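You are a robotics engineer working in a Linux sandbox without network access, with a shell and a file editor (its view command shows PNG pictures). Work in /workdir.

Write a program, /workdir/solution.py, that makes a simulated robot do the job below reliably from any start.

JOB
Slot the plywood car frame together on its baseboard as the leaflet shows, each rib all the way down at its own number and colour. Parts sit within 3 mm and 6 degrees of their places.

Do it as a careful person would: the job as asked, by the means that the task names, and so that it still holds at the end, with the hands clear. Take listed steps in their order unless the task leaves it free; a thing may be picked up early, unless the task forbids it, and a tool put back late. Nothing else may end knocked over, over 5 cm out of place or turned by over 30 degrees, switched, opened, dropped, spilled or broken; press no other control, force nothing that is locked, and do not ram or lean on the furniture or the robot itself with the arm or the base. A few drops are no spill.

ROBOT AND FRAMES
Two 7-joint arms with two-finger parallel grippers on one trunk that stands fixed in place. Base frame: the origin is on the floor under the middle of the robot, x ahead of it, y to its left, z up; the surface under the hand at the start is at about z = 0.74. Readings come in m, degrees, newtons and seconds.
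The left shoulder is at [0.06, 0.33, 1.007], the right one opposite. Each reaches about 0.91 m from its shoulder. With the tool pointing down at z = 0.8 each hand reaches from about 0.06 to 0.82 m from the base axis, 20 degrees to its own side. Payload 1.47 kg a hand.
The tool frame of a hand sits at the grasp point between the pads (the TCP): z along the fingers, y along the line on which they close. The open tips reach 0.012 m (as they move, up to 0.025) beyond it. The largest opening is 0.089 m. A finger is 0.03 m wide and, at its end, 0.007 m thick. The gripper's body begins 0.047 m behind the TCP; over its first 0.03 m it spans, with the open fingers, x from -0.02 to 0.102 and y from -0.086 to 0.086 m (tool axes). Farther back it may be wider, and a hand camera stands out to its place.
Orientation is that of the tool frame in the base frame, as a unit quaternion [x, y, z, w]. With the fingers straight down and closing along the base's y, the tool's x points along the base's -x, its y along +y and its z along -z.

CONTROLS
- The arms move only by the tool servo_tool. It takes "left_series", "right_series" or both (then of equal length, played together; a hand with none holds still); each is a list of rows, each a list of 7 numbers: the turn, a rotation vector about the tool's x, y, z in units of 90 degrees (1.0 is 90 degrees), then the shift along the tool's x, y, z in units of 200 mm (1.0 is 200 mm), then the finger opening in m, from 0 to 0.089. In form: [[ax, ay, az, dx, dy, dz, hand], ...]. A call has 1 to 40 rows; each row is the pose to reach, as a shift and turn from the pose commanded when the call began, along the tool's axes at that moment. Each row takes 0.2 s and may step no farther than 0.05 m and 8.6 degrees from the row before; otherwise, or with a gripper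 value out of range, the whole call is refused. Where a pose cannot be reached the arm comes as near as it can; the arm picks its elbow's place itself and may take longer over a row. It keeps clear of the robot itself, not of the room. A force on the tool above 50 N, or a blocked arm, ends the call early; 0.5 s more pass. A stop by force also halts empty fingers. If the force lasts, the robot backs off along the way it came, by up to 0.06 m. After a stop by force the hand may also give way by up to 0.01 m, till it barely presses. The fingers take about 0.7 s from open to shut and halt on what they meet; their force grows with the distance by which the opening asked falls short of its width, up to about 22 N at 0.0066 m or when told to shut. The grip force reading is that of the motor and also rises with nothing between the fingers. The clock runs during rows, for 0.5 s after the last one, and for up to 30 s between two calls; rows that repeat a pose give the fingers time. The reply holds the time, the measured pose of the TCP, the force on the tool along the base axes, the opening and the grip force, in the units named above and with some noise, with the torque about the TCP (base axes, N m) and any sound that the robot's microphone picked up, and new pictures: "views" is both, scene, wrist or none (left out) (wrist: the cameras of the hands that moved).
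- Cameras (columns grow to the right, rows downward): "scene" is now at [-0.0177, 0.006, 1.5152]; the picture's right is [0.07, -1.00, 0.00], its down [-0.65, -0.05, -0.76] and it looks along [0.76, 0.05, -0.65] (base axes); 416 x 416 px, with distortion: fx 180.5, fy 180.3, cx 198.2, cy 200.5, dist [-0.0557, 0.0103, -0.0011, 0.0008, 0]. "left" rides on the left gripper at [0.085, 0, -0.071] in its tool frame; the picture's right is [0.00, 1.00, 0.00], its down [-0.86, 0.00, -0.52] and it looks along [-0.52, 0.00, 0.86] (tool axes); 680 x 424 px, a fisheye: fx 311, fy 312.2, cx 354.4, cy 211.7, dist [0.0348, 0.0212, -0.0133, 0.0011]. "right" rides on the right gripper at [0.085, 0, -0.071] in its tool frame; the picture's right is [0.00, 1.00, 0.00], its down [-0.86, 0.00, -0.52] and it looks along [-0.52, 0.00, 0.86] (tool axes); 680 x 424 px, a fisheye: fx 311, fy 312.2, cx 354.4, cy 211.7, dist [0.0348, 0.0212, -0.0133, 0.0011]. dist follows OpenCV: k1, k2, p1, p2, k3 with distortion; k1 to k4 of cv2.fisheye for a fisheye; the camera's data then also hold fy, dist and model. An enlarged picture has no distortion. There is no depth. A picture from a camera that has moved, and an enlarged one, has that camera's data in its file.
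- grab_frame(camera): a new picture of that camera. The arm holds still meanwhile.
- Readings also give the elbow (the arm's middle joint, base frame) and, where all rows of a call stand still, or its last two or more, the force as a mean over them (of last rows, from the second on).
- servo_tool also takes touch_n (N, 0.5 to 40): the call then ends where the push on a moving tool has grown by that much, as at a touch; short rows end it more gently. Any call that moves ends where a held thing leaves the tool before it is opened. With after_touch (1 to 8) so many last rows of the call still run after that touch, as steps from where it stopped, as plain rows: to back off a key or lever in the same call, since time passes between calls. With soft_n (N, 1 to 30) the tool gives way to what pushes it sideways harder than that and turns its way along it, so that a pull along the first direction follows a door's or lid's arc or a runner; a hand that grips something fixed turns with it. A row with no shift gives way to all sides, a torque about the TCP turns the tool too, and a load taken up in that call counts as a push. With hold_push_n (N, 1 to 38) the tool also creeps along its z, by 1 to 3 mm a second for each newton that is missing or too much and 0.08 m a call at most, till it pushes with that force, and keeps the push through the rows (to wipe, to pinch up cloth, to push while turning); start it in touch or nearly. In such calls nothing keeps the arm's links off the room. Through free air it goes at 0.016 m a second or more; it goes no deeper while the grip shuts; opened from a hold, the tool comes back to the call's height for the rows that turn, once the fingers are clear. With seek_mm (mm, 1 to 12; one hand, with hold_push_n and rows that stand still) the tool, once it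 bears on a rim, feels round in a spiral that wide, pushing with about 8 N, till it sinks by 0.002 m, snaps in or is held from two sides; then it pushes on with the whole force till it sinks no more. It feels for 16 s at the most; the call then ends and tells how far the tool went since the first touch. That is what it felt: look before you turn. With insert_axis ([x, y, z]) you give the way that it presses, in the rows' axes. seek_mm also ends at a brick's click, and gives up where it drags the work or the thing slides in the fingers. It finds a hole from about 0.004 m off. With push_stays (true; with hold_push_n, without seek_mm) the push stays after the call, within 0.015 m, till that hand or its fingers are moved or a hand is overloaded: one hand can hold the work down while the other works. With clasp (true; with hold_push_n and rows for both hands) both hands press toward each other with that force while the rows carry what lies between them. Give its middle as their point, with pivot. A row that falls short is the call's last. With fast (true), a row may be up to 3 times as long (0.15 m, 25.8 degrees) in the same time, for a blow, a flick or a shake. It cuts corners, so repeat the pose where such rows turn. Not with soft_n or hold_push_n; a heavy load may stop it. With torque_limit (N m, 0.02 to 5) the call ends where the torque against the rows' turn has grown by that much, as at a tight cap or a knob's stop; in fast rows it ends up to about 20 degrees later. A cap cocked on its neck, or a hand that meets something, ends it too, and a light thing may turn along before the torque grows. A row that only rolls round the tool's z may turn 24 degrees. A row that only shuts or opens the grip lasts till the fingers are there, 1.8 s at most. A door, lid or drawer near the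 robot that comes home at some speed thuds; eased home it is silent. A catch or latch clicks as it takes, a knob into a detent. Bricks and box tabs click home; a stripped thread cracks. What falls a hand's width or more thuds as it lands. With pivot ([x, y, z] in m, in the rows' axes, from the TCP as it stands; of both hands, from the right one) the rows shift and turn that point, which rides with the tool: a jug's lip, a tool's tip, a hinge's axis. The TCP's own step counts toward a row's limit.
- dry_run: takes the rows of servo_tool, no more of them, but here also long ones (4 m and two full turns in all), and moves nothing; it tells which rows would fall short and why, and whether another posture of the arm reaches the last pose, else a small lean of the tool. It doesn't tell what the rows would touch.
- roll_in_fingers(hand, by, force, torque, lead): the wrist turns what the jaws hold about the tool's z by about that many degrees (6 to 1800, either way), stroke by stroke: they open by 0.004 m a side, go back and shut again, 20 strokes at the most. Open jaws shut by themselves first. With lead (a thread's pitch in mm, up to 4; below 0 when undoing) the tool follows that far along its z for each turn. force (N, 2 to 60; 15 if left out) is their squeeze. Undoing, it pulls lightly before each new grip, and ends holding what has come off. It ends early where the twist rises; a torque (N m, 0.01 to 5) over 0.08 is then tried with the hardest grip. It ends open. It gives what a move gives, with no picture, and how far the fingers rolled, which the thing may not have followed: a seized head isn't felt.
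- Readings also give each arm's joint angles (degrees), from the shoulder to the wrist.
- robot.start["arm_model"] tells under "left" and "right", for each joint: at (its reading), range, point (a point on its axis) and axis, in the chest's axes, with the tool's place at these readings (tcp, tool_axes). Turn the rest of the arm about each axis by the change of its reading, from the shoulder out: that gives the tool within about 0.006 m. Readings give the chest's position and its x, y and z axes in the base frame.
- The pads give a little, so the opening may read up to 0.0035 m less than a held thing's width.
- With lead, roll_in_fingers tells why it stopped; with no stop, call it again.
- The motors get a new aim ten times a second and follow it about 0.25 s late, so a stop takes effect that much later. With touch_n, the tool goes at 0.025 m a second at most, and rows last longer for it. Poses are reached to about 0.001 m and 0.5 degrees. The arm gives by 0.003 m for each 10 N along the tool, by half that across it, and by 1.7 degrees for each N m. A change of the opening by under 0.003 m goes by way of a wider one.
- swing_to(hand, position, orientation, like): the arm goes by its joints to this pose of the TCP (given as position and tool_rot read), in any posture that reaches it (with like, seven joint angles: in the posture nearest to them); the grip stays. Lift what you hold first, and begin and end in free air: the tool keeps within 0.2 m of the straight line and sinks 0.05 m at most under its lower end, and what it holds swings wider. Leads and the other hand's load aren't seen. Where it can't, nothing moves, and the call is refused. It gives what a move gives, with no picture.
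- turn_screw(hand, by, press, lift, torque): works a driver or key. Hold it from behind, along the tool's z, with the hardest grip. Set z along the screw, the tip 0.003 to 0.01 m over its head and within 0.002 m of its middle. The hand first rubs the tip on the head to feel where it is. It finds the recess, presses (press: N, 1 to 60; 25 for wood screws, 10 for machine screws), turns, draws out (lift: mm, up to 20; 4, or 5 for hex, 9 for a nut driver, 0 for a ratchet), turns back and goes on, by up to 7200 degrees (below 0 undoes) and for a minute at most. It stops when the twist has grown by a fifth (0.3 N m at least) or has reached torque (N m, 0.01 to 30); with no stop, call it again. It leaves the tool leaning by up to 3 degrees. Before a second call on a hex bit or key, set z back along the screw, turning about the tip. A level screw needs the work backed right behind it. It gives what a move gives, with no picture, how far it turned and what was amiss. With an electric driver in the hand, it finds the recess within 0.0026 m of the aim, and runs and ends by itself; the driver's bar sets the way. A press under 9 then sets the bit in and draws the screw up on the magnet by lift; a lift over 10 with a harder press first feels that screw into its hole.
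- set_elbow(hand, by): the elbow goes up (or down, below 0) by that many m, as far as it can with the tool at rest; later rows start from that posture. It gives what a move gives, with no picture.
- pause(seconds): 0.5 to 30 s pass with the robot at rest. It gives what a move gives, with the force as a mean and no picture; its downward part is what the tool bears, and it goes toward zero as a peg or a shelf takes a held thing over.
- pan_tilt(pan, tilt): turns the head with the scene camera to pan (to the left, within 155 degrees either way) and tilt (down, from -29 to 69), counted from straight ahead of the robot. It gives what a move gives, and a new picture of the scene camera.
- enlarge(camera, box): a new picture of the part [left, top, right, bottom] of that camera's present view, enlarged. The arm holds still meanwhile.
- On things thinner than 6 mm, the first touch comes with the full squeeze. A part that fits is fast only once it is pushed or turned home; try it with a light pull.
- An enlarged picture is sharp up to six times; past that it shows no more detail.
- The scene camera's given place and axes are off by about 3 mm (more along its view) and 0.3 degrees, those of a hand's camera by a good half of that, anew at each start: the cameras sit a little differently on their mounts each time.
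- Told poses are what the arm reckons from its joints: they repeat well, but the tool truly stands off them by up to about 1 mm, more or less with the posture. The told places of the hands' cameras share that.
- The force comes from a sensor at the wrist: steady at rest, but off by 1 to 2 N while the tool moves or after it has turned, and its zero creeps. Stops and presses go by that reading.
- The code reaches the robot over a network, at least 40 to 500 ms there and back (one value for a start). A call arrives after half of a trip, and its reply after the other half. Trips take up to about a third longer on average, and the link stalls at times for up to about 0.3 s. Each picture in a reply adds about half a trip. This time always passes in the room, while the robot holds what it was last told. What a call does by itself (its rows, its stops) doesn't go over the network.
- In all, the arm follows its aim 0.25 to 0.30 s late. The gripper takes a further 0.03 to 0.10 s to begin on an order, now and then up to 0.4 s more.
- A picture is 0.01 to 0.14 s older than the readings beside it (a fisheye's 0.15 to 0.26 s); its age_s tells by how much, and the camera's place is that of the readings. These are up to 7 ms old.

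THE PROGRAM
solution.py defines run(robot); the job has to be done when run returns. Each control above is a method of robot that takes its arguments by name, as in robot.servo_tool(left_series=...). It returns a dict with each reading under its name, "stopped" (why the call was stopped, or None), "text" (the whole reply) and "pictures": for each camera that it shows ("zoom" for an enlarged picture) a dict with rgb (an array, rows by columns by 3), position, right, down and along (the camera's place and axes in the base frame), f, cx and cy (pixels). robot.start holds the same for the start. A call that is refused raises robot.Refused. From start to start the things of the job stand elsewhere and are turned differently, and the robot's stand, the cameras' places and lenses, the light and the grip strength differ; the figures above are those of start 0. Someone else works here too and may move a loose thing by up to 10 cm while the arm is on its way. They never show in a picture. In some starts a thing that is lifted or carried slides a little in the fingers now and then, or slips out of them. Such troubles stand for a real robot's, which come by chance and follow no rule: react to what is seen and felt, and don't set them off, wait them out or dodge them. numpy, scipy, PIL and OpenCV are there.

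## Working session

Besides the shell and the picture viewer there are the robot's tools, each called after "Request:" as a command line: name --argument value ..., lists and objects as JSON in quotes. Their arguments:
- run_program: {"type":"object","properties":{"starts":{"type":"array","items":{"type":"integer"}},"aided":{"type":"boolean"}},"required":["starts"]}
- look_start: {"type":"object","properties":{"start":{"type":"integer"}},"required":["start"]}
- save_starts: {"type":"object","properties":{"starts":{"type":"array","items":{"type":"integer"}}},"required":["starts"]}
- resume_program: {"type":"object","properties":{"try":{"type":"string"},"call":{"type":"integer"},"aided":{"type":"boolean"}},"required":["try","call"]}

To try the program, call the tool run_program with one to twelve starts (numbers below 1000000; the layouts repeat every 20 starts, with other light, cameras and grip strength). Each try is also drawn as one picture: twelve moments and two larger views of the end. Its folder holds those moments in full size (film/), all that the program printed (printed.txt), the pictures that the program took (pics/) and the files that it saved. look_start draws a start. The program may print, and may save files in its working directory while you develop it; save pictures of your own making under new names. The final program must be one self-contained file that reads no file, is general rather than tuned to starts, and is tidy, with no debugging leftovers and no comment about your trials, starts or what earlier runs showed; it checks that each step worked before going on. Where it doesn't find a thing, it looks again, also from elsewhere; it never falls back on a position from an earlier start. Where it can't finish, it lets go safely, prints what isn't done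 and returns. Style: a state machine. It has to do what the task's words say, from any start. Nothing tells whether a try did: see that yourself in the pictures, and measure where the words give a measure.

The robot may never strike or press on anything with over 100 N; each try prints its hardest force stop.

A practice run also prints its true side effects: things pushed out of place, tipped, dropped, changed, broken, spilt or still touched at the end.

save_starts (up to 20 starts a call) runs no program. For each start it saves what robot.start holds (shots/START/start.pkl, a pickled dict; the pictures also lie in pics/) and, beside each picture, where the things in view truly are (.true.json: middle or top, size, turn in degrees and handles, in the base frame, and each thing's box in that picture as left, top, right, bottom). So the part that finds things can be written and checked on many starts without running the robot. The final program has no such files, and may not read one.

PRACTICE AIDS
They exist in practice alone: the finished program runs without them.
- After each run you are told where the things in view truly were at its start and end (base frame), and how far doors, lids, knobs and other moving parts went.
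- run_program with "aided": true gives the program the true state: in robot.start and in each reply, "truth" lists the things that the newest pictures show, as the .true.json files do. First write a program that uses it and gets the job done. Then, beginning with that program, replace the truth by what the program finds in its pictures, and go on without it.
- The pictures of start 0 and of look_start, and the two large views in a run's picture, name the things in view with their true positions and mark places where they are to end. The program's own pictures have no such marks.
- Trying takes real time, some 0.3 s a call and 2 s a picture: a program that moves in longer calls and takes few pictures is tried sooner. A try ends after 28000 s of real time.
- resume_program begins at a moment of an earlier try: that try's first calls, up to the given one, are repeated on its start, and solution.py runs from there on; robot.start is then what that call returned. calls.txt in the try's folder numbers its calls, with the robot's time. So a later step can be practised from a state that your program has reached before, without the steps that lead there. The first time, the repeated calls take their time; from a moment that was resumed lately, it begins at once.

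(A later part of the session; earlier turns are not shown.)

```bash
cd /workdir && cat src/kit.py src/shape.py src/view.py
```

```text
# ---------------------------------------------------------------- the kit

COLOURS = ("red", "orange", "yellow", "green", "teal", "blue", "purple", "black")
PLY = 6 * MM
GROOVE_X, GROOVE_DEPTH = 34 * MM, 8 * MM
STATIONS = np.arange(-140, 141, 40) * MM
DOT_X, DOT_RADIUS = -78.5 * MM, 5.3 * MM
HOLDER_MM = (28, 20, 0, 12)  # the blocks between which a part stands: length, thickness, foot and top
TAPE_HALF, TAPE_DROP = 13.5 * MM, 11 * MM

# The upper half-outline of each rib in mm, from its side to its crown.
RIB_SHOULDERS = {
    "red": [(54, 29), (51, 37), (44, 42.4), (34, 45.3), (17, 47)],
    "orange": [(62, 39), (59, 47), (52, 52.2), (34, 55.3), (17, 57)],
    "yellow": [(65, 44), (62, 52), (55, 57.4), (34, 63.2), (17, 65)],
    "green": [(66, 44), (63, 52), (54, 59.2), (45, 82), (39, 86.5), (17, 89)],
    "teal": [(67, 44), (64, 52), (55, 59.2), (45, 89), (39, 93.5), (17, 96)],
    "blue": [(68, 44), (65, 52), (56, 59.2), (45, 83), (39, 87.5), (17, 90)],
    "purple": [(66, 44), (63, 52), (54, 59.2), (45, 68), (39, 72.7), (17, 75)],
    "black": [(58, 44), (55, 52), (48, 57.4), (34, 62.3), (17, 64)],
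}
# The top line of a side profile in mm, from its front to its rear, before the slots are cut.
PROFILE_TOP = [(165, 34), (159, 44), (145.25, 50.5), (134.75, 54.7), (105.25, 62), (94.75, 65), (65.25, 70.5),
               (54.75, 74.5), (25.25, 91), (14.75, 95.5), (-14.75, 100.5), (-25.25, 101), (-54.75, 97),
               (-65.25, 94), (-94.75, 82.5), (-105.25, 79.5), (-134.75, 71), (-145.25, 68), (-159, 63.3), (-165, 53)]

# How each surface looks beside the white of the baseboard, in natural logarithms: red over green,
# blue over green, and the least and the most brightness.
SURFACES = {
    "red": (0.92, -0.03, -1.4, 0.2), "orange": (0.55, -0.84, -1.1, 0.3), "yellow": (0.13, -1.3, -0.9, 0.4),
    "green": (-0.66, -0.57, -1.5, 0.2), "teal": (-0.98, 0.03, -1.2, 0.2), "blue": (-0.38, 0.63, -1.3, 0.2),
    "purple": (0.5, 0.82, -1.3, 0.2), "black": (0.0, 0.03, -1.2, -0.55), "white": (0.0, 0.0, -0.55, 0.5),
    "rim": (0.19, -0.12, -1.6, -0.45), "wood": (0.15, -0.31, -1.7, 0.1), "lit wood": (0.12, -0.24, 0.1, 0.6),
    "mat": (-0.115, -0.02, -1.6, 0.0),
}
RIM, LIT_WOOD = map(list(SURFACES).index, ("rim", "lit wood"))


def rib_outline(colour):
    shoulder = RIB_SHOULDERS[colour]
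    side = shoulder[0][0]
    half = [(28.75, 0), (30.75, 3.5), (30.75, 20), (37.25, 20), (37.25, 3.5), (39.25, 0),
            (side - 5, 0), (side, 12)] + shoulder
    return np.array(half + [(-x, z) for x, z in reversed(half)]) * MM


def profile_outline():
    points = [(-165, 1.5), (-163.5, 0), (163.5, 0), (165, 1.5)] + PROFILE_TOP[:2]
    for (x0, z0), (x1, z1) in zip(PROFILE_TOP[2:-2:2], PROFILE_TOP[3:-2:2]):
        points += [(x0, z0), (x0 - 2, z0 - 3), (x0 - 2, 28), (x1 + 2, 28), (x1 + 2, z1 - 3), (x1, z1)]
    return np.array(points + PROFILE_TOP[-2:]) * MM
# ---------------------------------------------------------------- shapes

# What an edge looks like: how much the step in red, green and blue toward its first face counts,
# and how much any step in brightness counts.
WOOD_OUTLINE, RIM_OUTLINE, WOOD_TO_RIM, WHITE_OUTLINE, MARK_OUTLINE = range(5)
EDGE_LOOKS = np.array([(1.2, 0.0, -1.2, 0.4), (0.9, -0.3, -0.9, 0.6), (0.5, 0.5, 0.0, 0.0),
                       (0.0, 0.3, 0.7, 0.0), (0.0, 0.0, 0.0, 1.0)])


def spread(a, b, spacing, margin=0.0):
    """Points along a line, about that far apart and clear of its ends."""
    a, b = np.asarray(a, float), np.asarray(b, float)
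    length = np.linalg.norm(b - a)
    count = max(1, round((length - 2 * margin) / spacing))
    shares = (margin + (np.arange(count) + 0.5) / count * (length - 2 * margin)) / length
    return a + shares[:, None] * (b - a)


class Shape:
    """A flat piece: an anticlockwise outline in its x-z plane, with a thickness along its y."""

    def __init__(self, outline, thickness):
        self.outline = np.asarray(outline, float)
        low, high = self.outline.min(0), self.outline.max(0)
        self.low = np.array([low[0], -thickness / 2, low[1]])
        self.high = np.array([high[0], thickness / 2, high[1]])
        self.middle = (self.low + self.high) / 2
        self.corner = low - 20 * MM
        cells = np.zeros(np.ceil((high - low) / MM + 41).astype(int)[::-1] * 2, np.uint8)
        cv2.fillPoly(cells, [np.round((self.outline - self.corner) / MM * 32).astype(np.int32)], 1, shift=4)
        self.signed = (cv2.distanceTransform(1 - cells, cv2.DIST_L2, 5)
                       - cv2.distanceTransform(cells, cv2.DIST_L2, 5) * (cells > 0) + 0.75 * cells) * MM / 2
        self.edges = np.zeros((0, 21))
        self.patches = np.zeros((0, 8))
        self.marks = []
        self.silhouette = None  # points just inside and just outside the outline
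        rim = np.vstack([spread(a, b, 4 * MM) for a, b, _, _ in self.sides()])
        self.skin = np.vstack([rim + ACROSS * thickness / 2, rim - ACROSS * thickness / 2])

    def distance(self, points):
        """How far points in the shape's frame lie outside it; below 0 inside."""
        cell = np.round((points[..., ::2] - self.corner) / MM * 2)
        inside = np.clip(cell, 0, np.array(self.signed.shape[::-1]) - 1)
        flat = (self.signed[inside[..., 1].astype(int), inside[..., 0].astype(int)]
                + np.abs(cell - inside).max(-1) * MM / 2)
        return np.maximum(flat, np.abs(points[..., 1]) - self.high[1])

    def hides(self, eye, points, margin):
        """Which of the points the shape, grown by the margin, hides from the eye."""
        rays = points - eye
        rays = np.where(np.abs(rays) < 1e-9, 1e-9, rays)
        a, b = (self.low - margin - eye) / rays, (self.high + margin - eye) / rays
        enter, leave = np.maximum(np.minimum(a, b).max(1), 0.0), np.minimum(np.maximum(a, b).min(1), 1.0)
        hidden = enter < leave
        shares = enter[hidden, None] + (leave - enter)[hidden, None] * np.linspace(0.03, 0.97, 9)
        hidden[hidden] = (self.distance(eye + shares[..., None] * rays[hidden, None]) < margin).any(1)
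        return hidden

    def add_edge(self, points, first, second, into_first, into_second, looks):
        """An edge between two faces, given by their normals and the ways from the edge into them.

        looks is its appearance where the first face shows, where the second does, and where both do.
        """
        columns = [np.broadcast_to(column, points.shape)
                   for column in (points, np.cross(first, into_first), first, second, into_first, into_second, looks)]
        self.edges = np.vstack([self.edges, np.hstack(columns)])

    def add_patches(self, points, normal, surface, weight):
        """Points that show that surface, and how much each counts in recognising the shape."""
        points = np.reshape(points, (-1, 3))
        rest = np.tile([*normal, list(SURFACES).index(surface), weight], (len(points), 1))
        self.patches = np.vstack([self.patches, np.hstack([points, rest])])

    def sides(self):
        """The facets of the rim: start, end, direction and outward normal."""
        corners = np.insert(self.outline, 1, 0.0, axis=1)
        for a, b in zip(corners, np.roll(corners, -1, axis=0)):
            along = unit(b - a)
            yield a, b, along, np.array([along[2], 0.0, -along[0]])


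class Body:
    """A shape at a pose in the room."""

    def __init__(self, shape, place=None):
        self.shape, self.pose = shape, place

    @property
    def skin(self):
        return apply(self.pose, self.shape.skin)

    def distance(self, points):
        return self.shape.distance(apply(inv(self.pose), points))


def apart(bodies, others, margin):
    """Whether each of the bodies keeps that far from each of the others."""
    for group, points in ((bodies, [other.skin for other in others]), (others, [body.skin for body in bodies])):
        points = np.vstack(points)
        for body in group:
            local = apply(inv(body.pose), points)
            near = np.all((local > body.shape.low - margin) & (local < body.shape.high + margin), axis=1)
            if np.any(body.shape.distance(local[near]) < margin):
                return False
    return True


@lru_cache
def block(length_mm, thickness_mm, low_mm, high_mm):
    half = length_mm / 2
    return Shape(np.array([(-half, low_mm), (half, low_mm), (half, high_mm), (-half, high_mm)]) * MM, thickness_mm * MM)


def plywood(outline, spacing, tape=None):
    """A rib with tape of that colour over its crown, or a side profile."""
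    shape = Shape(outline, PLY)
    height, sides = shape.high[2], list(shape.sides())
    for (a, b, along, normal), (_, _, next_along, next_normal) in zip(sides, sides[1:] + sides[:1]):
        points = spread(a, b, spacing, 0.8 * MM)
        points = points[(np.abs(points[:, 0]) > TAPE_HALF + MM) | (points[:, 2] < height - MM) | (tape is None)]
        for way in (ACROSS, -ACROSS):
            shape.add_edge(points + way * PLY / 2, way, normal, -normal, -way,
                           (WOOD_OUTLINE, RIM_OUTLINE, WOOD_TO_RIM))
        if next_along @ normal < 0:
            shape.add_edge(spread(b - ACROSS * PLY / 2, b + ACROSS * PLY / 2, 1.5 * MM, 0.8 * MM), normal,
                           next_normal, -along, next_along, (RIM_OUTLINE, RIM_OUTLINE, -1))
        if len(points) > 1 and shape.distance(points + normal * 9 * MM).min() > 5 * MM:
            shape.add_patches(points[1::3] if len(points) > 3 else points.mean(0), normal, "rim", 1.0)
            if tape is None and normal[2] > 0.8:
                shape.marks.append(("rim", points.mean(0)))
    grid = np.stack(np.meshgrid(np.linspace(shape.low[0] + 6 * MM, shape.high[0] - 6 * MM, 6 if tape else 9), 0.0,
                                np.linspace(14 * MM, height - 16 * MM, 3)), -1).reshape(-1, 3)
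    for way in (ACROSS, -ACROSS):
        shape.add_patches(grid[shape.distance(grid) < -2.5 * MM] + way * PLY / 2, way, "wood", 0.5)
    ring = np.insert(cv2.convexHull(outline.astype(np.float32))[:, 0].astype(float), 1, 0.0, axis=1)
    ring = np.vstack([spread(a, b, MM) for a, b in zip(ring, np.roll(ring, -1, axis=0))])
    ring = ring[np.linspace(0, len(ring), 20, endpoint=False).astype(int)]
    outward = unit((ring - shape.middle) / (shape.high - shape.low) ** 2)
    inside = np.vstack([ring - outward * 7 * MM, (ring[::2] + shape.middle) / 2])
    shape.silhouette = inside[shape.distance(inside) < -2 * MM], ring + outward * 7 * MM
    if tape:
        ends = np.array([(-1.0, 0.0, 0.0), (1.0, 0.0, 0.0)])
        strip = spread(*(ends * TAPE_HALF + UP * height), 9 * MM)
        shape.add_patches(strip, UP, tape, 2.0)
        shape.marks.append((tape, UP * height))
        for way in (ACROSS, -ACROSS):
            shape.add_patches(strip + way * PLY / 2 - UP * TAPE_DROP / 2, way, tape, 2.0)
    return shape


def baseboard():
    half_width, half_length, height = 88 * MM, 190 * MM, 20 * MM
    shape = Shape([(-half_width, -height), (half_width, -height), (half_width, 0), (-half_width, 0)], 2 * half_length)
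    corners = np.array([(-1, -1, 0), (1, -1, 0), (1, 1, 0), (-1, 1, 0)]) * (half_width, half_length, 0.0)
    for a, b in zip(corners, np.roll(corners, -1, axis=0)):
        outward = np.cross(unit(b - a), UP)
        shape.add_edge(spread(a, b, 5 * MM, 3 * MM), UP, outward, -outward, -UP, (WHITE_OUTLINE, -1, WHITE_OUTLINE))
        shape.add_patches(spread(a, b, 40 * MM) - outward * 4 * MM, UP, "white", 0.5)
    angles = np.linspace(0, 2 * math.pi, 10, endpoint=False)
    ring = np.c_[np.cos(angles), np.sin(angles), np.zeros(10)]
    for colour, station in zip(COLOURS, STATIONS):
        dot = np.array([DOT_X, station, 0.0])
        shape.add_edge(dot + ring * DOT_RADIUS, UP, UP, ring, -ring, (-1, -1, WHITE_OUTLINE))
        shape.add_patches(dot, UP, colour, 2.0)
        shape.marks.append((colour, dot))
    return shape


@lru_cache
def gripper(opening_mm):
    """The room that the hand takes up, as (shape, pose in the tool frame)."""
    pad, tip = opening_mm / 2, fingertip(opening_mm * MM) / MM
    finger = [(pad, tip), (pad, tip - 40), (0, -42), (0, -70), (pad + 16, -70), (pad + 16, tip - 42),
              (pad + 8, tip - 38), (pad + 7, tip)]
    link = [(pad + 4, tip - 6), (pad + 4, -70), (pad / 2 + 58, -70), (pad + 44, tip - 58), (pad + 30, tip - 57),
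            (pad + 14, tip - 27), (pad + 9, tip - 6)]
    pieces = [(Shape(np.array(outline) * MM, width * MM), pose(turn=UP * way * math.pi / 2))
              for outline, width in ((finger, 31), (link, 17)) for way in (1, -1)]
    body = [(-45, -250), (45, -250), (45, -160), (105, -160), (105, -85), (38, -75), (38, -47), (-38, -47), (-45, -160)]
    return pieces + [(Shape(np.array(body) * MM, 104 * MM), np.eye(4))]


def fingertip(opening):
    """How far the fingertips reach beyond the tool's point. The fingers swing on links."""
    return math.sqrt((55 * MM) ** 2 - (opening / 2 - 9 * MM) ** 2) - 30 * MM


def hand_at(tool, opening):
    return [Body(shape, tool @ place) for shape, place in gripper(round(max(opening, 0.0) / MM))]


def limb(a, b):
    """The room that a link of the arm takes up between two points."""
    turn = Rotation.align_vectors([b - a], [UP])[0].as_rotvec()
    return Body(block(125, 125, -55, round(np.linalg.norm(b - a) / MM) + 55), pose(a, turn))
# ---------------------------------------------------------------- pictures

class Camera:
    """What is known of a camera beyond the data that come with its pictures."""

    def __init__(self, picture):
        self.pose = np.eye(4)
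        palest = picture["rgb"].min(2)
        self.white = np.median(picture["rgb"][palest >= np.percentile(palest, 95)], axis=0)


class View:
    """A picture with the place of its camera. obstacles are bodies that may block the view."""

    def __init__(self, picture, camera, obstacles=()):
        self.data, self.camera, self.obstacles = picture, camera, list(obstacles)
        self.told = pose(picture["position"])
        axes = np.column_stack([picture["right"], picture["down"], picture["along"]])
        self.told[:3, :3] = Rotation.from_matrix(axes).as_matrix()
        self.rgb = cv2.GaussianBlur(picture["rgb"].astype(np.float32), (0, 0), 0.6)

    @property
    def pose(self):
        return self.told @ self.camera.pose

    def project(self, points):
        """The pixels of points in the room; -1 for those that the camera can't see."""
        local = apply(inv(self.pose), points)
        x, y, z = local[..., 0], local[..., 1], local[..., 2]
        data, radius = self.data, np.maximum(np.hypot(x, y), 1e-12)
        angle = np.arctan2(radius, z)
        if data.get("model") == "fisheye":
            scale = angle * np.polyval([*data["dist"][3::-1], 1.0], angle ** 2) / radius
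            u, v = x * scale, y * scale
        else:
            k1, k2, p1, p2, k3 = data.get("dist", np.zeros(5))
            x, y = x / np.maximum(z, 1e-6), y / np.maximum(z, 1e-6)
            square = np.minimum(x * x + y * y, 10.0)
            scale = np.polyval([k3, k2, k1, 1.0], square)
            u = x * scale + 2 * p1 * x * y + p2 * (square + 2 * x * x)
            v = y * scale + 2 * p2 * x * y + p1 * (square + 2 * y * y)
        pixels = np.stack([data["cx"] + data["f"] * u, data["cy"] + data.get("fy", data["f"]) * v], -1) - 0.5
        pixels[angle > 1.08] = -1.0
        return pixels

    def shows(self, pixels, border=3):
        height, width = self.rgb.shape[:2]
        return np.all((pixels >= border) & (pixels < (width - border, height - border)), axis=-1)

    def sample(self, pixels, image=None):
        """The picture, or an image of its size, at a two-dimensional array of pixels."""
        return cv2.remap(self.rgb if image is None else image, pixels.astype(np.float32), None, cv2.INTER_LINEAR,
                         borderMode=cv2.BORDER_REPLICATE)

    @cached_property
    def evidence(self):
        """For each surface, an image of how well the pixels fit it; below 0 where the mat shows instead."""
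        logs = np.log(cv2.GaussianBlur(self.rgb, (0, 0), 0.7) / self.camera.white.astype(np.float32) + 0.04)
        tint = (logs[..., 0] - logs[..., 1]) + 1j * (logs[..., 2] - logs[..., 1])
        brightness = np.log(np.exp(logs).mean(2) / 1.04)
        layers = {}
        for name, (red, blue, least, most) in SURFACES.items():
            strength = math.hypot(red, blue)
            off = tint * complex(np.exp(-1j * math.atan2(blue, red))) - strength
            misfit = ((off.real / (0.04 + 0.25 * strength)) ** 2 + (off.imag / (0.04 + 0.1 * strength)) ** 2
                      + ((brightness - np.clip(brightness, least, most)) / (0.4 if name == "lit wood" else 0.15)) ** 2)
            layer = cv2.GaussianBlur(np.exp(-misfit / 2), (0, 0), 1.2)
            if name == "lit wood":  # a wide expanse of a colour is table, floor or cloth
                layer -= cv2.blur(layer, (161, 161)) * 0.7
            elif name not in ("white", "mat"):
                layer -= cv2.blur(layer, (61, 61)) * (0.7 if name == "wood" else 1.0)
            layers[name] = layer
        return np.array([np.round(LEVELS * (layer - 0.6 * layers["mat"] * (name != "lit wood"))).astype(np.int8)
                         for name, layer in layers.items()])

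    def without(self, bodies):
        """This view, with the plain wood of those parts no longer counting as a sign of another."""
        covered = np.zeros(self.rgb.shape[:2], np.uint8)
        for face in (face for body in bodies for face in np.split(self.project(body.skin), 2)):
            corners = np.round(face[face[:, 0] != -1.0]).astype(np.int32)
            if len(corners):
                cv2.fillPoly(covered, [corners], 1)
        view = copy.copy(self)
        view.evidence = self.evidence.copy()
        view.evidence[RIM:LIT_WOOD, cv2.dilate(covered, None) > 0] //= 5
        return view

    def rate(self, points, surfaces):
        """How well the picture fits those surfaces (their numbers) at the points; 0 outside it."""
        pixels = self.project(points)
        shown = self.shows(pixels)
        cells = np.where(shown[..., None], pixels + 0.5, 0).astype(int)
        return self.evidence[surfaces, cells[..., 1], cells[..., 0]] * shown / LEVELS

    def sees(self, points, bodies, own=None):
        """Which points lie in the picture with nothing in front. own is the body that they are on."""
        seen = self.shows(self.project(points))
        for body in self.obstacles + bodies:
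            back = inv(body.pose)
            seen[seen] = ~body.shape.hides(apply(back, self.pose[:3, 3]), apply(back, points[seen]),
                                           -0.6 * MM if body is own else 0.8 * MM)
        return seen
```

```bash
cd /workdir && cat src/fit.py src/find.py src/spy.py src/drop.py
```

```text
# ---------------------------------------------------------------- fitting outlines to pictures

class Outline:
    """The edges of a body that a view should show."""

    def __init__(self, view, body, bodies):
        self.view, self.body = view, body
        points, along, first, second, into_first, into_second, looks = np.split(body.shape.edges, 7, axis=1)
        sight = unit(apply(inv(body.pose), view.pose[:3, 3]) - points)
        facing = np.c_[(sight * first).sum(1), (sight * second).sum(1)]
        shown = facing > 0.0
        shown[:, 0] &= (facing[:, 0] > GRAZING) | ~shown[:, 1]
        shown[:, 1] &= (facing[:, 1] > GRAZING) | ~shown[:, 0]
        look = looks[np.arange(len(looks)), shown @ (1, 2) - 1].astype(int)
        keep = (facing.max(1) > GRAZING) & (look >= 0) & (np.abs((sight * along).sum(1)) < 0.95)
        keep[keep] = view.sees(apply(body.pose, points[keep]), bodies, body)
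        self.points, self.along, self.look = points[keep], along[keep], look[keep]
        self.inward = np.where(shown[:, :1], into_first, into_second)[keep]
        self.found = self.weight = None

    def linearise(self):
        """The edges' pixels, their normals in the picture, and how those move with the points."""
        turn, points = self.body.pose[:3, :3], apply(self.body.pose, self.points)
        pixels = self.view.project(points + np.vstack([np.zeros(3), np.eye(3)])[:, None] * 1e-5)
        slope = np.moveaxis(pixels[1:] - pixels[0], 0, -1) / 1e-5
        along = np.einsum("nij,nj->ni", slope, self.along @ turn.T)
        normals = unit(np.c_[-along[:, 1], along[:, 0]])
        slope = np.einsum("ni,nij->nj", normals, slope)
        sign = np.where((slope * (self.inward @ turn.T)).sum(1) < 0, -1.0, 1.0)[:, None]
        return pixels[0], normals * sign, slope * sign

    def search(self, reach):
        """Looks for each edge within that distance, across it."""
        pixels, normals, slope = self.linearise()
        step = np.maximum(np.linalg.norm(slope, axis=1) * reach / 10, 0.45)
        offsets = np.arange(-14, 15)
        line = pixels[:, None] + (step[:, None] * offsets)[..., None] * normals[:, None]
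        sideways = np.c_[-normals[:, 1], normals[:, 0]][:, None] * 0.8
        colours = (self.view.sample(line + sideways) + self.view.sample(line - sideways)) / 2
        kernel = np.arange(-4, 5) * np.exp(-np.arange(-4, 5) ** 2 / 3.4)
        change = np.lib.stride_tricks.sliding_window_view(colours, 9, axis=1) @ (2 * kernel / np.abs(kernel).sum())
        change /= colours.mean(1, keepdims=True) + 15.0
        look = EDGE_LOOKS[self.look]
        strength = (change * look[:, None, :3]).sum(2) + np.linalg.norm(change, axis=2) * look[:, 3:] / 1.7
        left, middle, right = strength[:, :-2], strength[:, 1:-1], strength[:, 2:]
        peak = (middle > left) & (middle >= right) & (middle > FAINTEST_EDGE)
        merit = np.where(peak, np.sqrt(np.abs(middle)) * np.exp(-(offsets[5:-5] / 9.0) ** 2), 0.0)
        rows, best = np.arange(len(merit)), merit.argmax(1)
        left, middle, right = left[rows, best], middle[rows, best], right[rows, best]
        shift = offsets[5 + best] + np.clip(0.5 * (right - left) / np.maximum(2 * middle - left - right, 1e-9), -1, 1)
        self.found = pixels + (shift * step)[:, None] * normals
        self.weight = np.where(peak[rows, best] & self.view.shows(self.found), np.minimum(middle / 0.2, 1.0), 0.0)

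    def misfit(self):
        """How far the found edges lie from the outline in pixels, the pixels per metre, and the slopes."""
        pixels, normals, slope = self.linearise()
        return ((self.found - pixels) * normals).sum(1), np.linalg.norm(slope, axis=1), slope


class Loose:
    """A body or camera whose pose is to be fitted: how far it may be off along and about its own axes."""

    def __init__(self, thing, shift_mm, turn_deg, pivot=(0.0, 0.0, 0.0)):
        self.thing, self.pivot = thing, pose(pivot)
        self.spread = np.r_[np.multiply(shift_mm, np.ones(3)) * MM, np.radians(turn_deg) * np.ones(3)] + 1e-7
        self.expected = thing.pose @ self.pivot

    def drift(self):
        change = inv(self.expected) @ self.thing.pose @ self.pivot
        return np.r_[change[:3, 3], turn_of(change)]

    def slopes(self, outline, slope):
        """How the outline's edges move across themselves with each of the six freedoms."""
        if self.thing is outline.body:
            frame, sign = self.thing.pose @ self.pivot, 1.0
        elif self.thing is outline.view.camera:
            frame, sign = outline.view.pose, -1.0
        else:
            return np.zeros((len(slope), 6))
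        slope = sign * slope @ frame[:3, :3]
        return np.c_[slope, np.cross(apply(inv(frame) @ outline.body.pose, outline.points), slope)]


def fit(views, targets, loose, bodies, reaches=NEAR):
    """Moves the loose things till the targets' edges lie on the edges in the views.

    Returns for each target the share of its edges that were found in place.
    """
    prior = np.concatenate([item.spread for item in loose]) ** -2
    for turn, reach in enumerate(reaches):
        if turn % 2 == 0:
            outlines = [Outline(view, body, bodies) for view in views for body in targets]
            outlines = [outline for outline in outlines if len(outline.points)]
        for outline in outlines:
            outline.search(reach * MM)
        for softness in (0.6, 0.35, 0.2):
            normal, pull = np.diag(prior), -prior * np.concatenate([item.drift() for item in loose])
            for outline in outlines:
                error, scale, slope = outline.misfit()
                noise = np.hypot(0.7, scale * 0.25 * MM)
                weight = outline.weight / (1 + (error / np.maximum(scale * reach * MM * softness, 0.5)) ** 2) ** 2
                slopes = np.hstack([item.slopes(outline, slope) for item in loose])
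                normal += slopes.T @ (slopes * (weight / noise ** 2)[:, None])
                pull += slopes.T @ (error * weight / noise ** 2)
            for item, step in zip(loose, np.linalg.solve(normal, pull).reshape(-1, 6)):
                item.thing.pose = item.thing.pose @ item.pivot @ pose(step[:3], step[3:]) @ inv(item.pivot)
    results = []
    for body in targets:
        hits = [np.zeros(0)]
        for outline in (outline for outline in outlines if outline.body is body):
            error, scale, _ = outline.misfit()
            hits.append((outline.weight > 0) & (np.abs(error) < np.maximum(0.9, scale * 0.5 * MM)))
        hits = np.concatenate(hits)
        results.append(hits.sum() / (len(hits) + 5))
    fit.outlines = outlines
    return results
# ---------------------------------------------------------------- searching pictures

def poses_of(positions, turns):
    poses = np.tile(np.eye(4), (len(positions), 1, 1))
    poses[:, :3, :3], poses[:, :3, 3] = Rotation.from_rotvec(turns).as_matrix(), positions
    return poses


def carried(poses, points):
    """The points of a shape at each of many poses."""
    return points @ poses[:, :3, :3].transpose(0, 2, 1) + poses[:, None, :3, 3]


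def likeness(shape, poses, views):
    """How well the colours in the views fit the shape at each of the poses."""
    if len(poses) > BATCH:
        return np.concatenate([likeness(shape, poses[k:k + BATCH], views) for k in range(0, len(poses), BATCH)])
    points, normals = carried(poses, shape.patches[:, :3]), shape.patches[:, 3:6] @ poses[:, :3, :3].transpose(0, 2, 1)
    total = np.zeros(len(poses))
    for view in views:
        facing = (unit(view.pose[:3, 3] - points) * normals).sum(2)
        total += (np.clip(3 * facing, 0, 1) * view.rate(points, shape.patches[:, 6].astype(int))) @ shape.patches[:, 7]
    total /= shape.patches[:, 7].sum()
    lying = np.abs(poses[:, 2, 1]) > 0.35
    if shape.silhouette and lying.any():  # a face that looks up is lit, and stands out from what is round it
        inside, outside = (carried(poses[lying], points) for points in shape.silhouette)
        for view in views:
            contrast = view.rate(inside, LIT_WOOD).mean(1) - 0.8 * view.rate(outside, LIT_WOOD).mean(1)
            total[lying] += 0.35 * contrast
    return total


def has_room(body, poses, bodies):
    """Which poses keep the body out of the table and of the other bodies."""
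    if len(poses) > BATCH:
        return np.concatenate([has_room(body, poses[k:k + BATCH], bodies) for k in range(0, len(poses), BATCH)])
    points = carried(poses, body.shape.patches[:, :3])
    inside = points[..., 2] < TABLE_TOP - 4 * MM
    for other in (other for other in bodies if other is not body):
        inside |= other.distance(points) < MM
    return inside.mean(1) < 0.4


def climb(shape, poses, views, shift_mm, turn_deg, pivot, tries=60):
    """Improves each pose by trials round it, ever closer. Returns the poses, the best one first."""
    chance = np.random.default_rng(0)
    pivot = pose(pivot)
    rows, best = np.arange(len(poses)) * tries, np.zeros((len(poses), 6))
    for scale in (1.2, 1.0, 0.7, 0.5, 0.3, 0.2):
        steps = chance.normal(0.0, scale, (len(poses) * tries, 6)) * (chance.random((len(poses) * tries, 6)) < 0.6)
        steps[rows] = 0.0
        steps += np.repeat(best, tries, axis=0)
        trials = (np.repeat(poses, tries, axis=0) @ pivot
                  @ poses_of(steps[:, :3] * shift_mm * MM, steps[:, 3:] * np.radians(turn_deg)) @ inv(pivot))
        scores = likeness(shape, trials, views) - 0.002 * (steps ** 2).sum(1)
        winners = rows + scores.reshape(-1, tries).argmax(1)
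        best = steps[winners]
    return trials[winners[np.argsort(-scores[winners])]]


def spots(surface, heights, views, count):
    """The places at those heights over the table that look most like that surface."""
    floor = np.stack(np.meshgrid(*(np.arange(*span, 4 * MM) for span in WORK_AREA), 0.0), -1).reshape(-1, 3)
    votes = np.array([sum(view.rate(floor + UP * height, list(SURFACES).index(surface)) for view in views)
                      for height in heights])
    levels, cells = np.unravel_index(np.argsort(-votes, axis=None)[:120 * count], votes.shape)
    best, found = floor[cells] + np.outer(np.take(heights, levels), UP), []
    while len(best) and len(found) < count:
        found.append(best[0])
        best = best[np.linalg.norm(best - best[0], axis=1) > 10 * MM]
    return np.array(found)


def pinned(mark, places, turns):
    """Poses that put a mark of a shape at each of the places, with each of the turns."""
    return poses_of(np.repeat(places, len(turns), axis=0), np.tile(turns, (len(places), 1))) @ pose(-mark)


def standing_poses(shape, height, views):
    """Likely poses of a shape that stands level with its origin at that height."""
    turns = np.radians(np.arange(0, 360, 4))[:, None] * UP
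    return np.vstack([pinned(mark, spots(surface, [height + mark[2]], views, 25), turns)
                      for surface, mark in shape.marks])


def fallen_poses(shape, views):
    """Sets of likely poses of a shape that stands askew, leans or lies."""
    chance = np.random.default_rng(0)
    heights = np.arange(TABLE_TOP + 4 * MM, TABLE_TOP + 0.14, 5 * MM)
    marked, lit = spots(shape.marks[0][0], heights, views, 20), spots("lit wood", heights[:14], views, 150)
    for least, most, roll in ((0, 20, 6), (20, 55, 10), (55, 90, 30)):
        angles = np.c_[chance.uniform(0, 360, 2000), chance.uniform(least, most, 2000) * chance.choice((-1, 1), 2000),
                       chance.standard_cauchy(2000) * roll]
        turns = Rotation.from_euler("ZXY", angles, degrees=True).as_rotvec()
        yield np.vstack([pinned(mark, marked, turns[k::len(shape.marks)]) for k, (_, mark) in enumerate(shape.marks)])
        if least:
            yield pinned(shape.middle, lit, turns[:400])


def settle(body, views, bodies, shift_mm, turn_deg, reaches=NEAR, about_foot=False):
    """Corrects a body's pose by up to a few times those amounts. Returns how well it then fits the views."""
    pivot = UP * (0.0 if about_foot else body.shape.high[2])
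    loose = Loose(body, shift_mm, turn_deg, pivot)
    body.pose = climb(body.shape, body.pose[None], views, shift_mm, turn_deg, pivot, tries=200)[0]
    return fit(views, [body], [loose], bodies, reaches)[0]


def wrong_colour(body, views, bodies):
    """Whether another colour shows on the patches that should show the body's own."""
    patches = body.shape.patches[body.shape.patches[:, 6] < len(COLOURS)]
    points, normals = apply(body.pose, patches[:, :3]), patches[:, 3:6] @ body.pose[:3, :3].T
    votes = 0
    for view in views:
        seen = ((unit(view.pose[:3, 3] - points) * normals).sum(1) > 0.4) & view.sees(points, bodies, body)
        rates = view.rate(points[seen], np.arange(len(COLOURS))[:, None])
        votes += np.where(rates.argmax(0) == patches[seen, 6], 1, -1) @ (rates.max(0) > FAINTEST_MARK)
    return votes < 0


def guesses(body, poses, views, bodies, shift_mm, turn_deg, count=6):
    """The few poses, from many, at which the colours in the views fit the body best."""
    shape = body.shape
    poses = poses[np.argsort(-likeness(shape, poses, views))[:2000]]
    poses = unlike(shape, poses[has_room(body, poses, bodies)], 40)
    if len(poses):
        poses = climb(shape, poses, views, shift_mm, turn_deg, UP * shape.high[2])
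    return unlike(shape, poses, count)


def find(body, poses, views, bodies, shift_mm, turn_deg, reaches=NEAR):
    """Puts the body at the best of the poses, if that fits the views well. Returns whether it did."""
    before, results = body.pose, []
    bodies = [other for other in bodies if other is not body] + [body]
    for place in poses:
        body.pose = place
        share = settle(body, views, bodies, shift_mm, turn_deg, reaches)
        if share > GOOD_FIT and has_room(body, body.pose[None], bodies)[0] and not wrong_colour(body, views, bodies):
            results.append((share ** 2 * likeness(body.shape, body.pose[None], views)[0], body.pose))
    body.pose = max(results, key=lambda result: result[0])[1] if results else before
    return bool(results)


def unlike(shape, poses, count):
    """The first so many poses that differ clearly from all before them."""
    ends = carried(poses, np.array([shape.low, shape.high]))
    left, kept = np.arange(len(poses)), []
    while len(left) and len(kept) < count:
        kept.append(left[0])
        left = left[np.linalg.norm(ends[left] - ends[left[0]], axis=2).max(1) > 12 * MM]
    return poses[kept]
# ==== dev only
import pickle,time
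def slim(r): return {k:({n:{a:b for a,b in p.items() if a!='rgb'} for n,p in v.items()} if k=='pictures' else v) for k,v in r.items()}
class Spy:
    def __init__(s,robot):
        s.robot=robot;s.start=robot.start;s.last=robot.start;s.Refused=robot.Refused;s.known={};s.log=[];s.n=0;s.notes=[]
        s.see(robot.start.get('truth',[]))
    def see(s,truth):
        pr=[e for e in truth if 'side' in e['name']]
        if len(pr)==2: s.known['prof']=pr
        elif pr and 'prof' in s.known:
            k=int(np.argmin([np.linalg.norm(np.array(pr[0]['centre'])-e['centre']) for e in s.known['prof']]));s.known['prof']=list(s.known['prof']);s.known['prof'][k]=pr[0]
        for e in truth: s.known[e['name'].replace(' taped','')]=e
    def __getattr__(s,n):
        def call(**kw):
            s.n+=1
            if s.n>1100: raise SystemExit('too long')
            try: r=getattr(s.robot,n)(**kw)
            except s.Refused as e: s.n-=1;print('   REFUSED',n,{a:np.round(b,2).tolist() for a,b in kw.items() if a in('position','like')});raise
            s.log.append((n,kw,slim(r)))
            if 'clock' in r: s.last=r
            if 'truth' in r: s.see(r['truth'])
            if r.get('stopped') and 'as was asked' not in r['stopped']: print('   STOP',s.n,r['clock'],r['stopped'][11:70])
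            if 'fell short' in r['text'] or 'would meet' in r['text']: print('   SHORT',s.n,[l for l in r['text'].split('\n') if 'short' in l or 'would meet' in l][0][:120])
            return r
        return call
def f1(a): return '['+' '.join('%.1f'%x for x in a)+']'
def off(spy,b):
    if b.pose is None: return 'None'
    n=getattr(b,'name','grooved baseboard');c=apply(b.pose,b.shape.middle)
    e=min(spy.known['prof'],key=lambda e:np.linalg.norm(c-e['centre'])) if 'profile' in n and 'prof' in spy.known else spy.known.get(n)
    if e is None: return f1(c*1e3)
    y=(math.degrees(yaw_of(b.pose))-e.get('yaw',0)+(45 if n[0:3]=='gro' else 90))%(90 if n[0:3]=='gro' else 180)-(45 if n[0:3]=='gro' else 90)
    return f1([*(c-e['centre'])*1e3,y,math.degrees(math.acos(min(1,b.pose[2,2])))-e.get('tilt',0)])
_settle=settle;SHARES=[]
def settle(*a,**k):
    r=_settle(*a,**k);SHARES.append(r);return r
def run(robot):
    spy=Spy(robot);job=Job(spy);out=open('dev.txt','w');job.spy=spy
    def wrap(name):
        f=getattr(job,name)
        def g(*a):
            SHARES.clear();p=job.todo[0] if job.todo else None;r='EXC';n0=spy.n
            try:
                r=f(*a);return r
            finally:
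                a=job.arm;line=f"{n0}-{spy.n} {spy.last['clock']:.0f}s {name}>{getattr(r,'__name__',r)} {p.name.split()[0] if p else ''} {a.side[0]} sh{np.round(SHARES[-6:],2).tolist()}"
                if p and name in('locate','search','align','verify','hand_over'): line+=f' part{off(spy,p)}'
                if name in('survey','align','verify','follow_board'): line+=f' board{off(spy,job.board)}'
                if name in('align','verify','straighten') and job.profiles: line+=f' prof{f1(job.profile_offset()*1e3)}'
                if name=='survey': line+=''.join(f'\n   {q.name} {off(spy,q)}' for q in job.todo)+''.join(f'\n   cam {f1(c.pose[:3,3]*1e3)} {f1(np.degrees(turn_of(c.pose)))} {c.white}' for c in(job.arms[0].camera,job.arms[1].camera,job.head_camera))
                if name=='grasp' and job.grip is not None: G=job.grip.tool;line+=f' w={a.width*1e3:.1f}/{job.grip.width*1e3:.0f} at={G[0,3]*1e3:.0f},{G[2,3]*1e3:.0f} d={job.grip.depth*1e3:.0f} sc={gap(G,job.grip.entry)[1]:.0f} lean={math.degrees(math.acos(min(1,-G[2,2]))):.0f} z={f1(a.pose[:3,2])}'+(' RELAY' if job.relay else '')
                if name in('lift','carry','hand_over'): line+=f' w={a.width*1e3:.1f}'
                if name=='insert': line+=f' short={1e3*(a.pose[2,3]-job.seated_tool()[2,3]):.1f} F={a.force}'
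                if name=='verify' and p.pose is not None: d=inv(job.board.pose@p.seat)@p.ways_round(job.board)[0];line+=f' seat{f1(d[:3,3]*1e3)}{f1(np.degrees(turn_of(d)))}'
                out.write(line+'\n');out.flush()
                spy.notes.append(dict(n0=n0,n=spy.n,state=name,next=getattr(r,'__name__',r),part=p and p.name,arm=a.side,board=job.board.pose,todo={q.name:q.pose for q in job.todo+job.__dict__.get('left',[])},done={q.part.name:q.on_board for q in job.done},holders=[h.pose for h in job.holders],cams=[(c.pose,c.white) for c in(job.arms[0].camera,job.arms[1].camera,job.head_camera)],truth=dict(spy.known),grip=job.grip and job.grip.tool))
        g.__name__=name;setattr(job,name,g)
    for name in STATES:
        if hasattr(job,name): wrap(name)
    if 'HOOK' in globals(): HOOK(job,spy)
    import builtins;pr=builtins.print
    globals()['print']=lambda *a:(out.write(' '.join(map(str,a))+'\n'),None if 'in its place' in str(a[0]) or 'HOOK' in globals() and 'frame' not in str(a[0]) and 'RESULT' not in str(a[0]) else pr(*a))
    try: job.run()
    finally:
        if type(robot).__name__!='R':
            import gzip
            with gzip.open('notes.pkl.gz','wb') as f: pickle.dump(spy.notes,f)
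            with gzip.open('log.pkl.gz','wb') as f: pickle.dump((slim(robot.start),[(n,kw,slim(r)) for n,kw,r in spy.log]),f)
STATES='survey locate search grasp lift carry align follow_board insert release verify recover put_back finish give_up straighten hand_over shove'.split()
DROP_PROFILES=0.35;DROP_RIBS=1.0;DIRECT_ONLY=False
def HOOK(job,spy):
    rng=np.random.default_rng(int(spy.start['pictures']['left']['rgb'].sum()))
    chosen={p.name for p in job.todo if rng.random()<(DROP_RIBS if isinstance(p,Rib) else DROP_PROFILES)};res=[];job.left=[]
    lift0=job.lift
    def lift():
        p,arm=job.part,job.arm
        if p.name not in chosen or job.relay or job.tries>1: return lift0()
        chosen.discard(p.name);out=backed_off(arm.aim,.014);top=job.carrying(out)
        if rng.random()<.5:
            poses=arm.steps([(out,LIFT_STRIDE),(top,LIFT_STRIDE)]);k=int(rng.integers(5,len(poses)));poses=(poses+[poses[-1]]*3)[:k+3]
        else:
            arm.move(out,top,stride=LIFT_STRIDE);seat=job.board.pose@p.seat@job.grip.tool
            poses=arm.steps([(job.carrying(seat),CARRY_STRIDE)]);k=int(rng.integers(0,4));poses=(poses+[poses[-1]]*3)[:k+3]
        back=inv(arm.aim)
        rows=[[*(turn_of(back@q)/(math.pi/2)).tolist(),*((back@q)[:3,3]/.2).tolist(),0.0 if i<k else .012] for i,q in enumerate(poses)]
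        r=spy.servo_tool(**{arm.side+'_series':rows});arm.read(r);arm.aim=arm.pose.copy();arm.opening=0.0;spy.pause(seconds=1)
        res.append(p.name[:3]);raise Trouble('DROPPED')
    lift.__name__='lift';job.lift=lift
    if DIRECT_ONLY: Planner.relayed=lambda *a:None;job.look_everywhere=lambda:(_ for _ in()).throw(Stuck('not found'))
    B=Job.bodies.fget;Job.bodies=property(lambda s:B(s)+[q for q in s.left if q.pose is not None])
    O=Job.profile_offset;Job.profile_offset=lambda s:O(s) if s.profiles else np.zeros(3)
    def run():
        state=job.survey
        while state is not None:
            try: state=state()
            except (Trouble,spy.Refused) as t: print(f'Trouble: {t}.');state=job.recover
            except Stuck as t:
                print(f'SKIP {job.part.name}: {t}');res.append('X'+job.part.name[:3]+':'+str(t)[-22:][:9].strip())
                try:
                    if job.holding: job.put_back()
                except (Trouble,spy.Refused): job.holding=False
                job.left.append(job.todo.pop(0));job.tries=job.misses=0;job.failed=[];state=job.locate if job.todo else job.finish
        print('RESULT',*res)
    job.run=run
```

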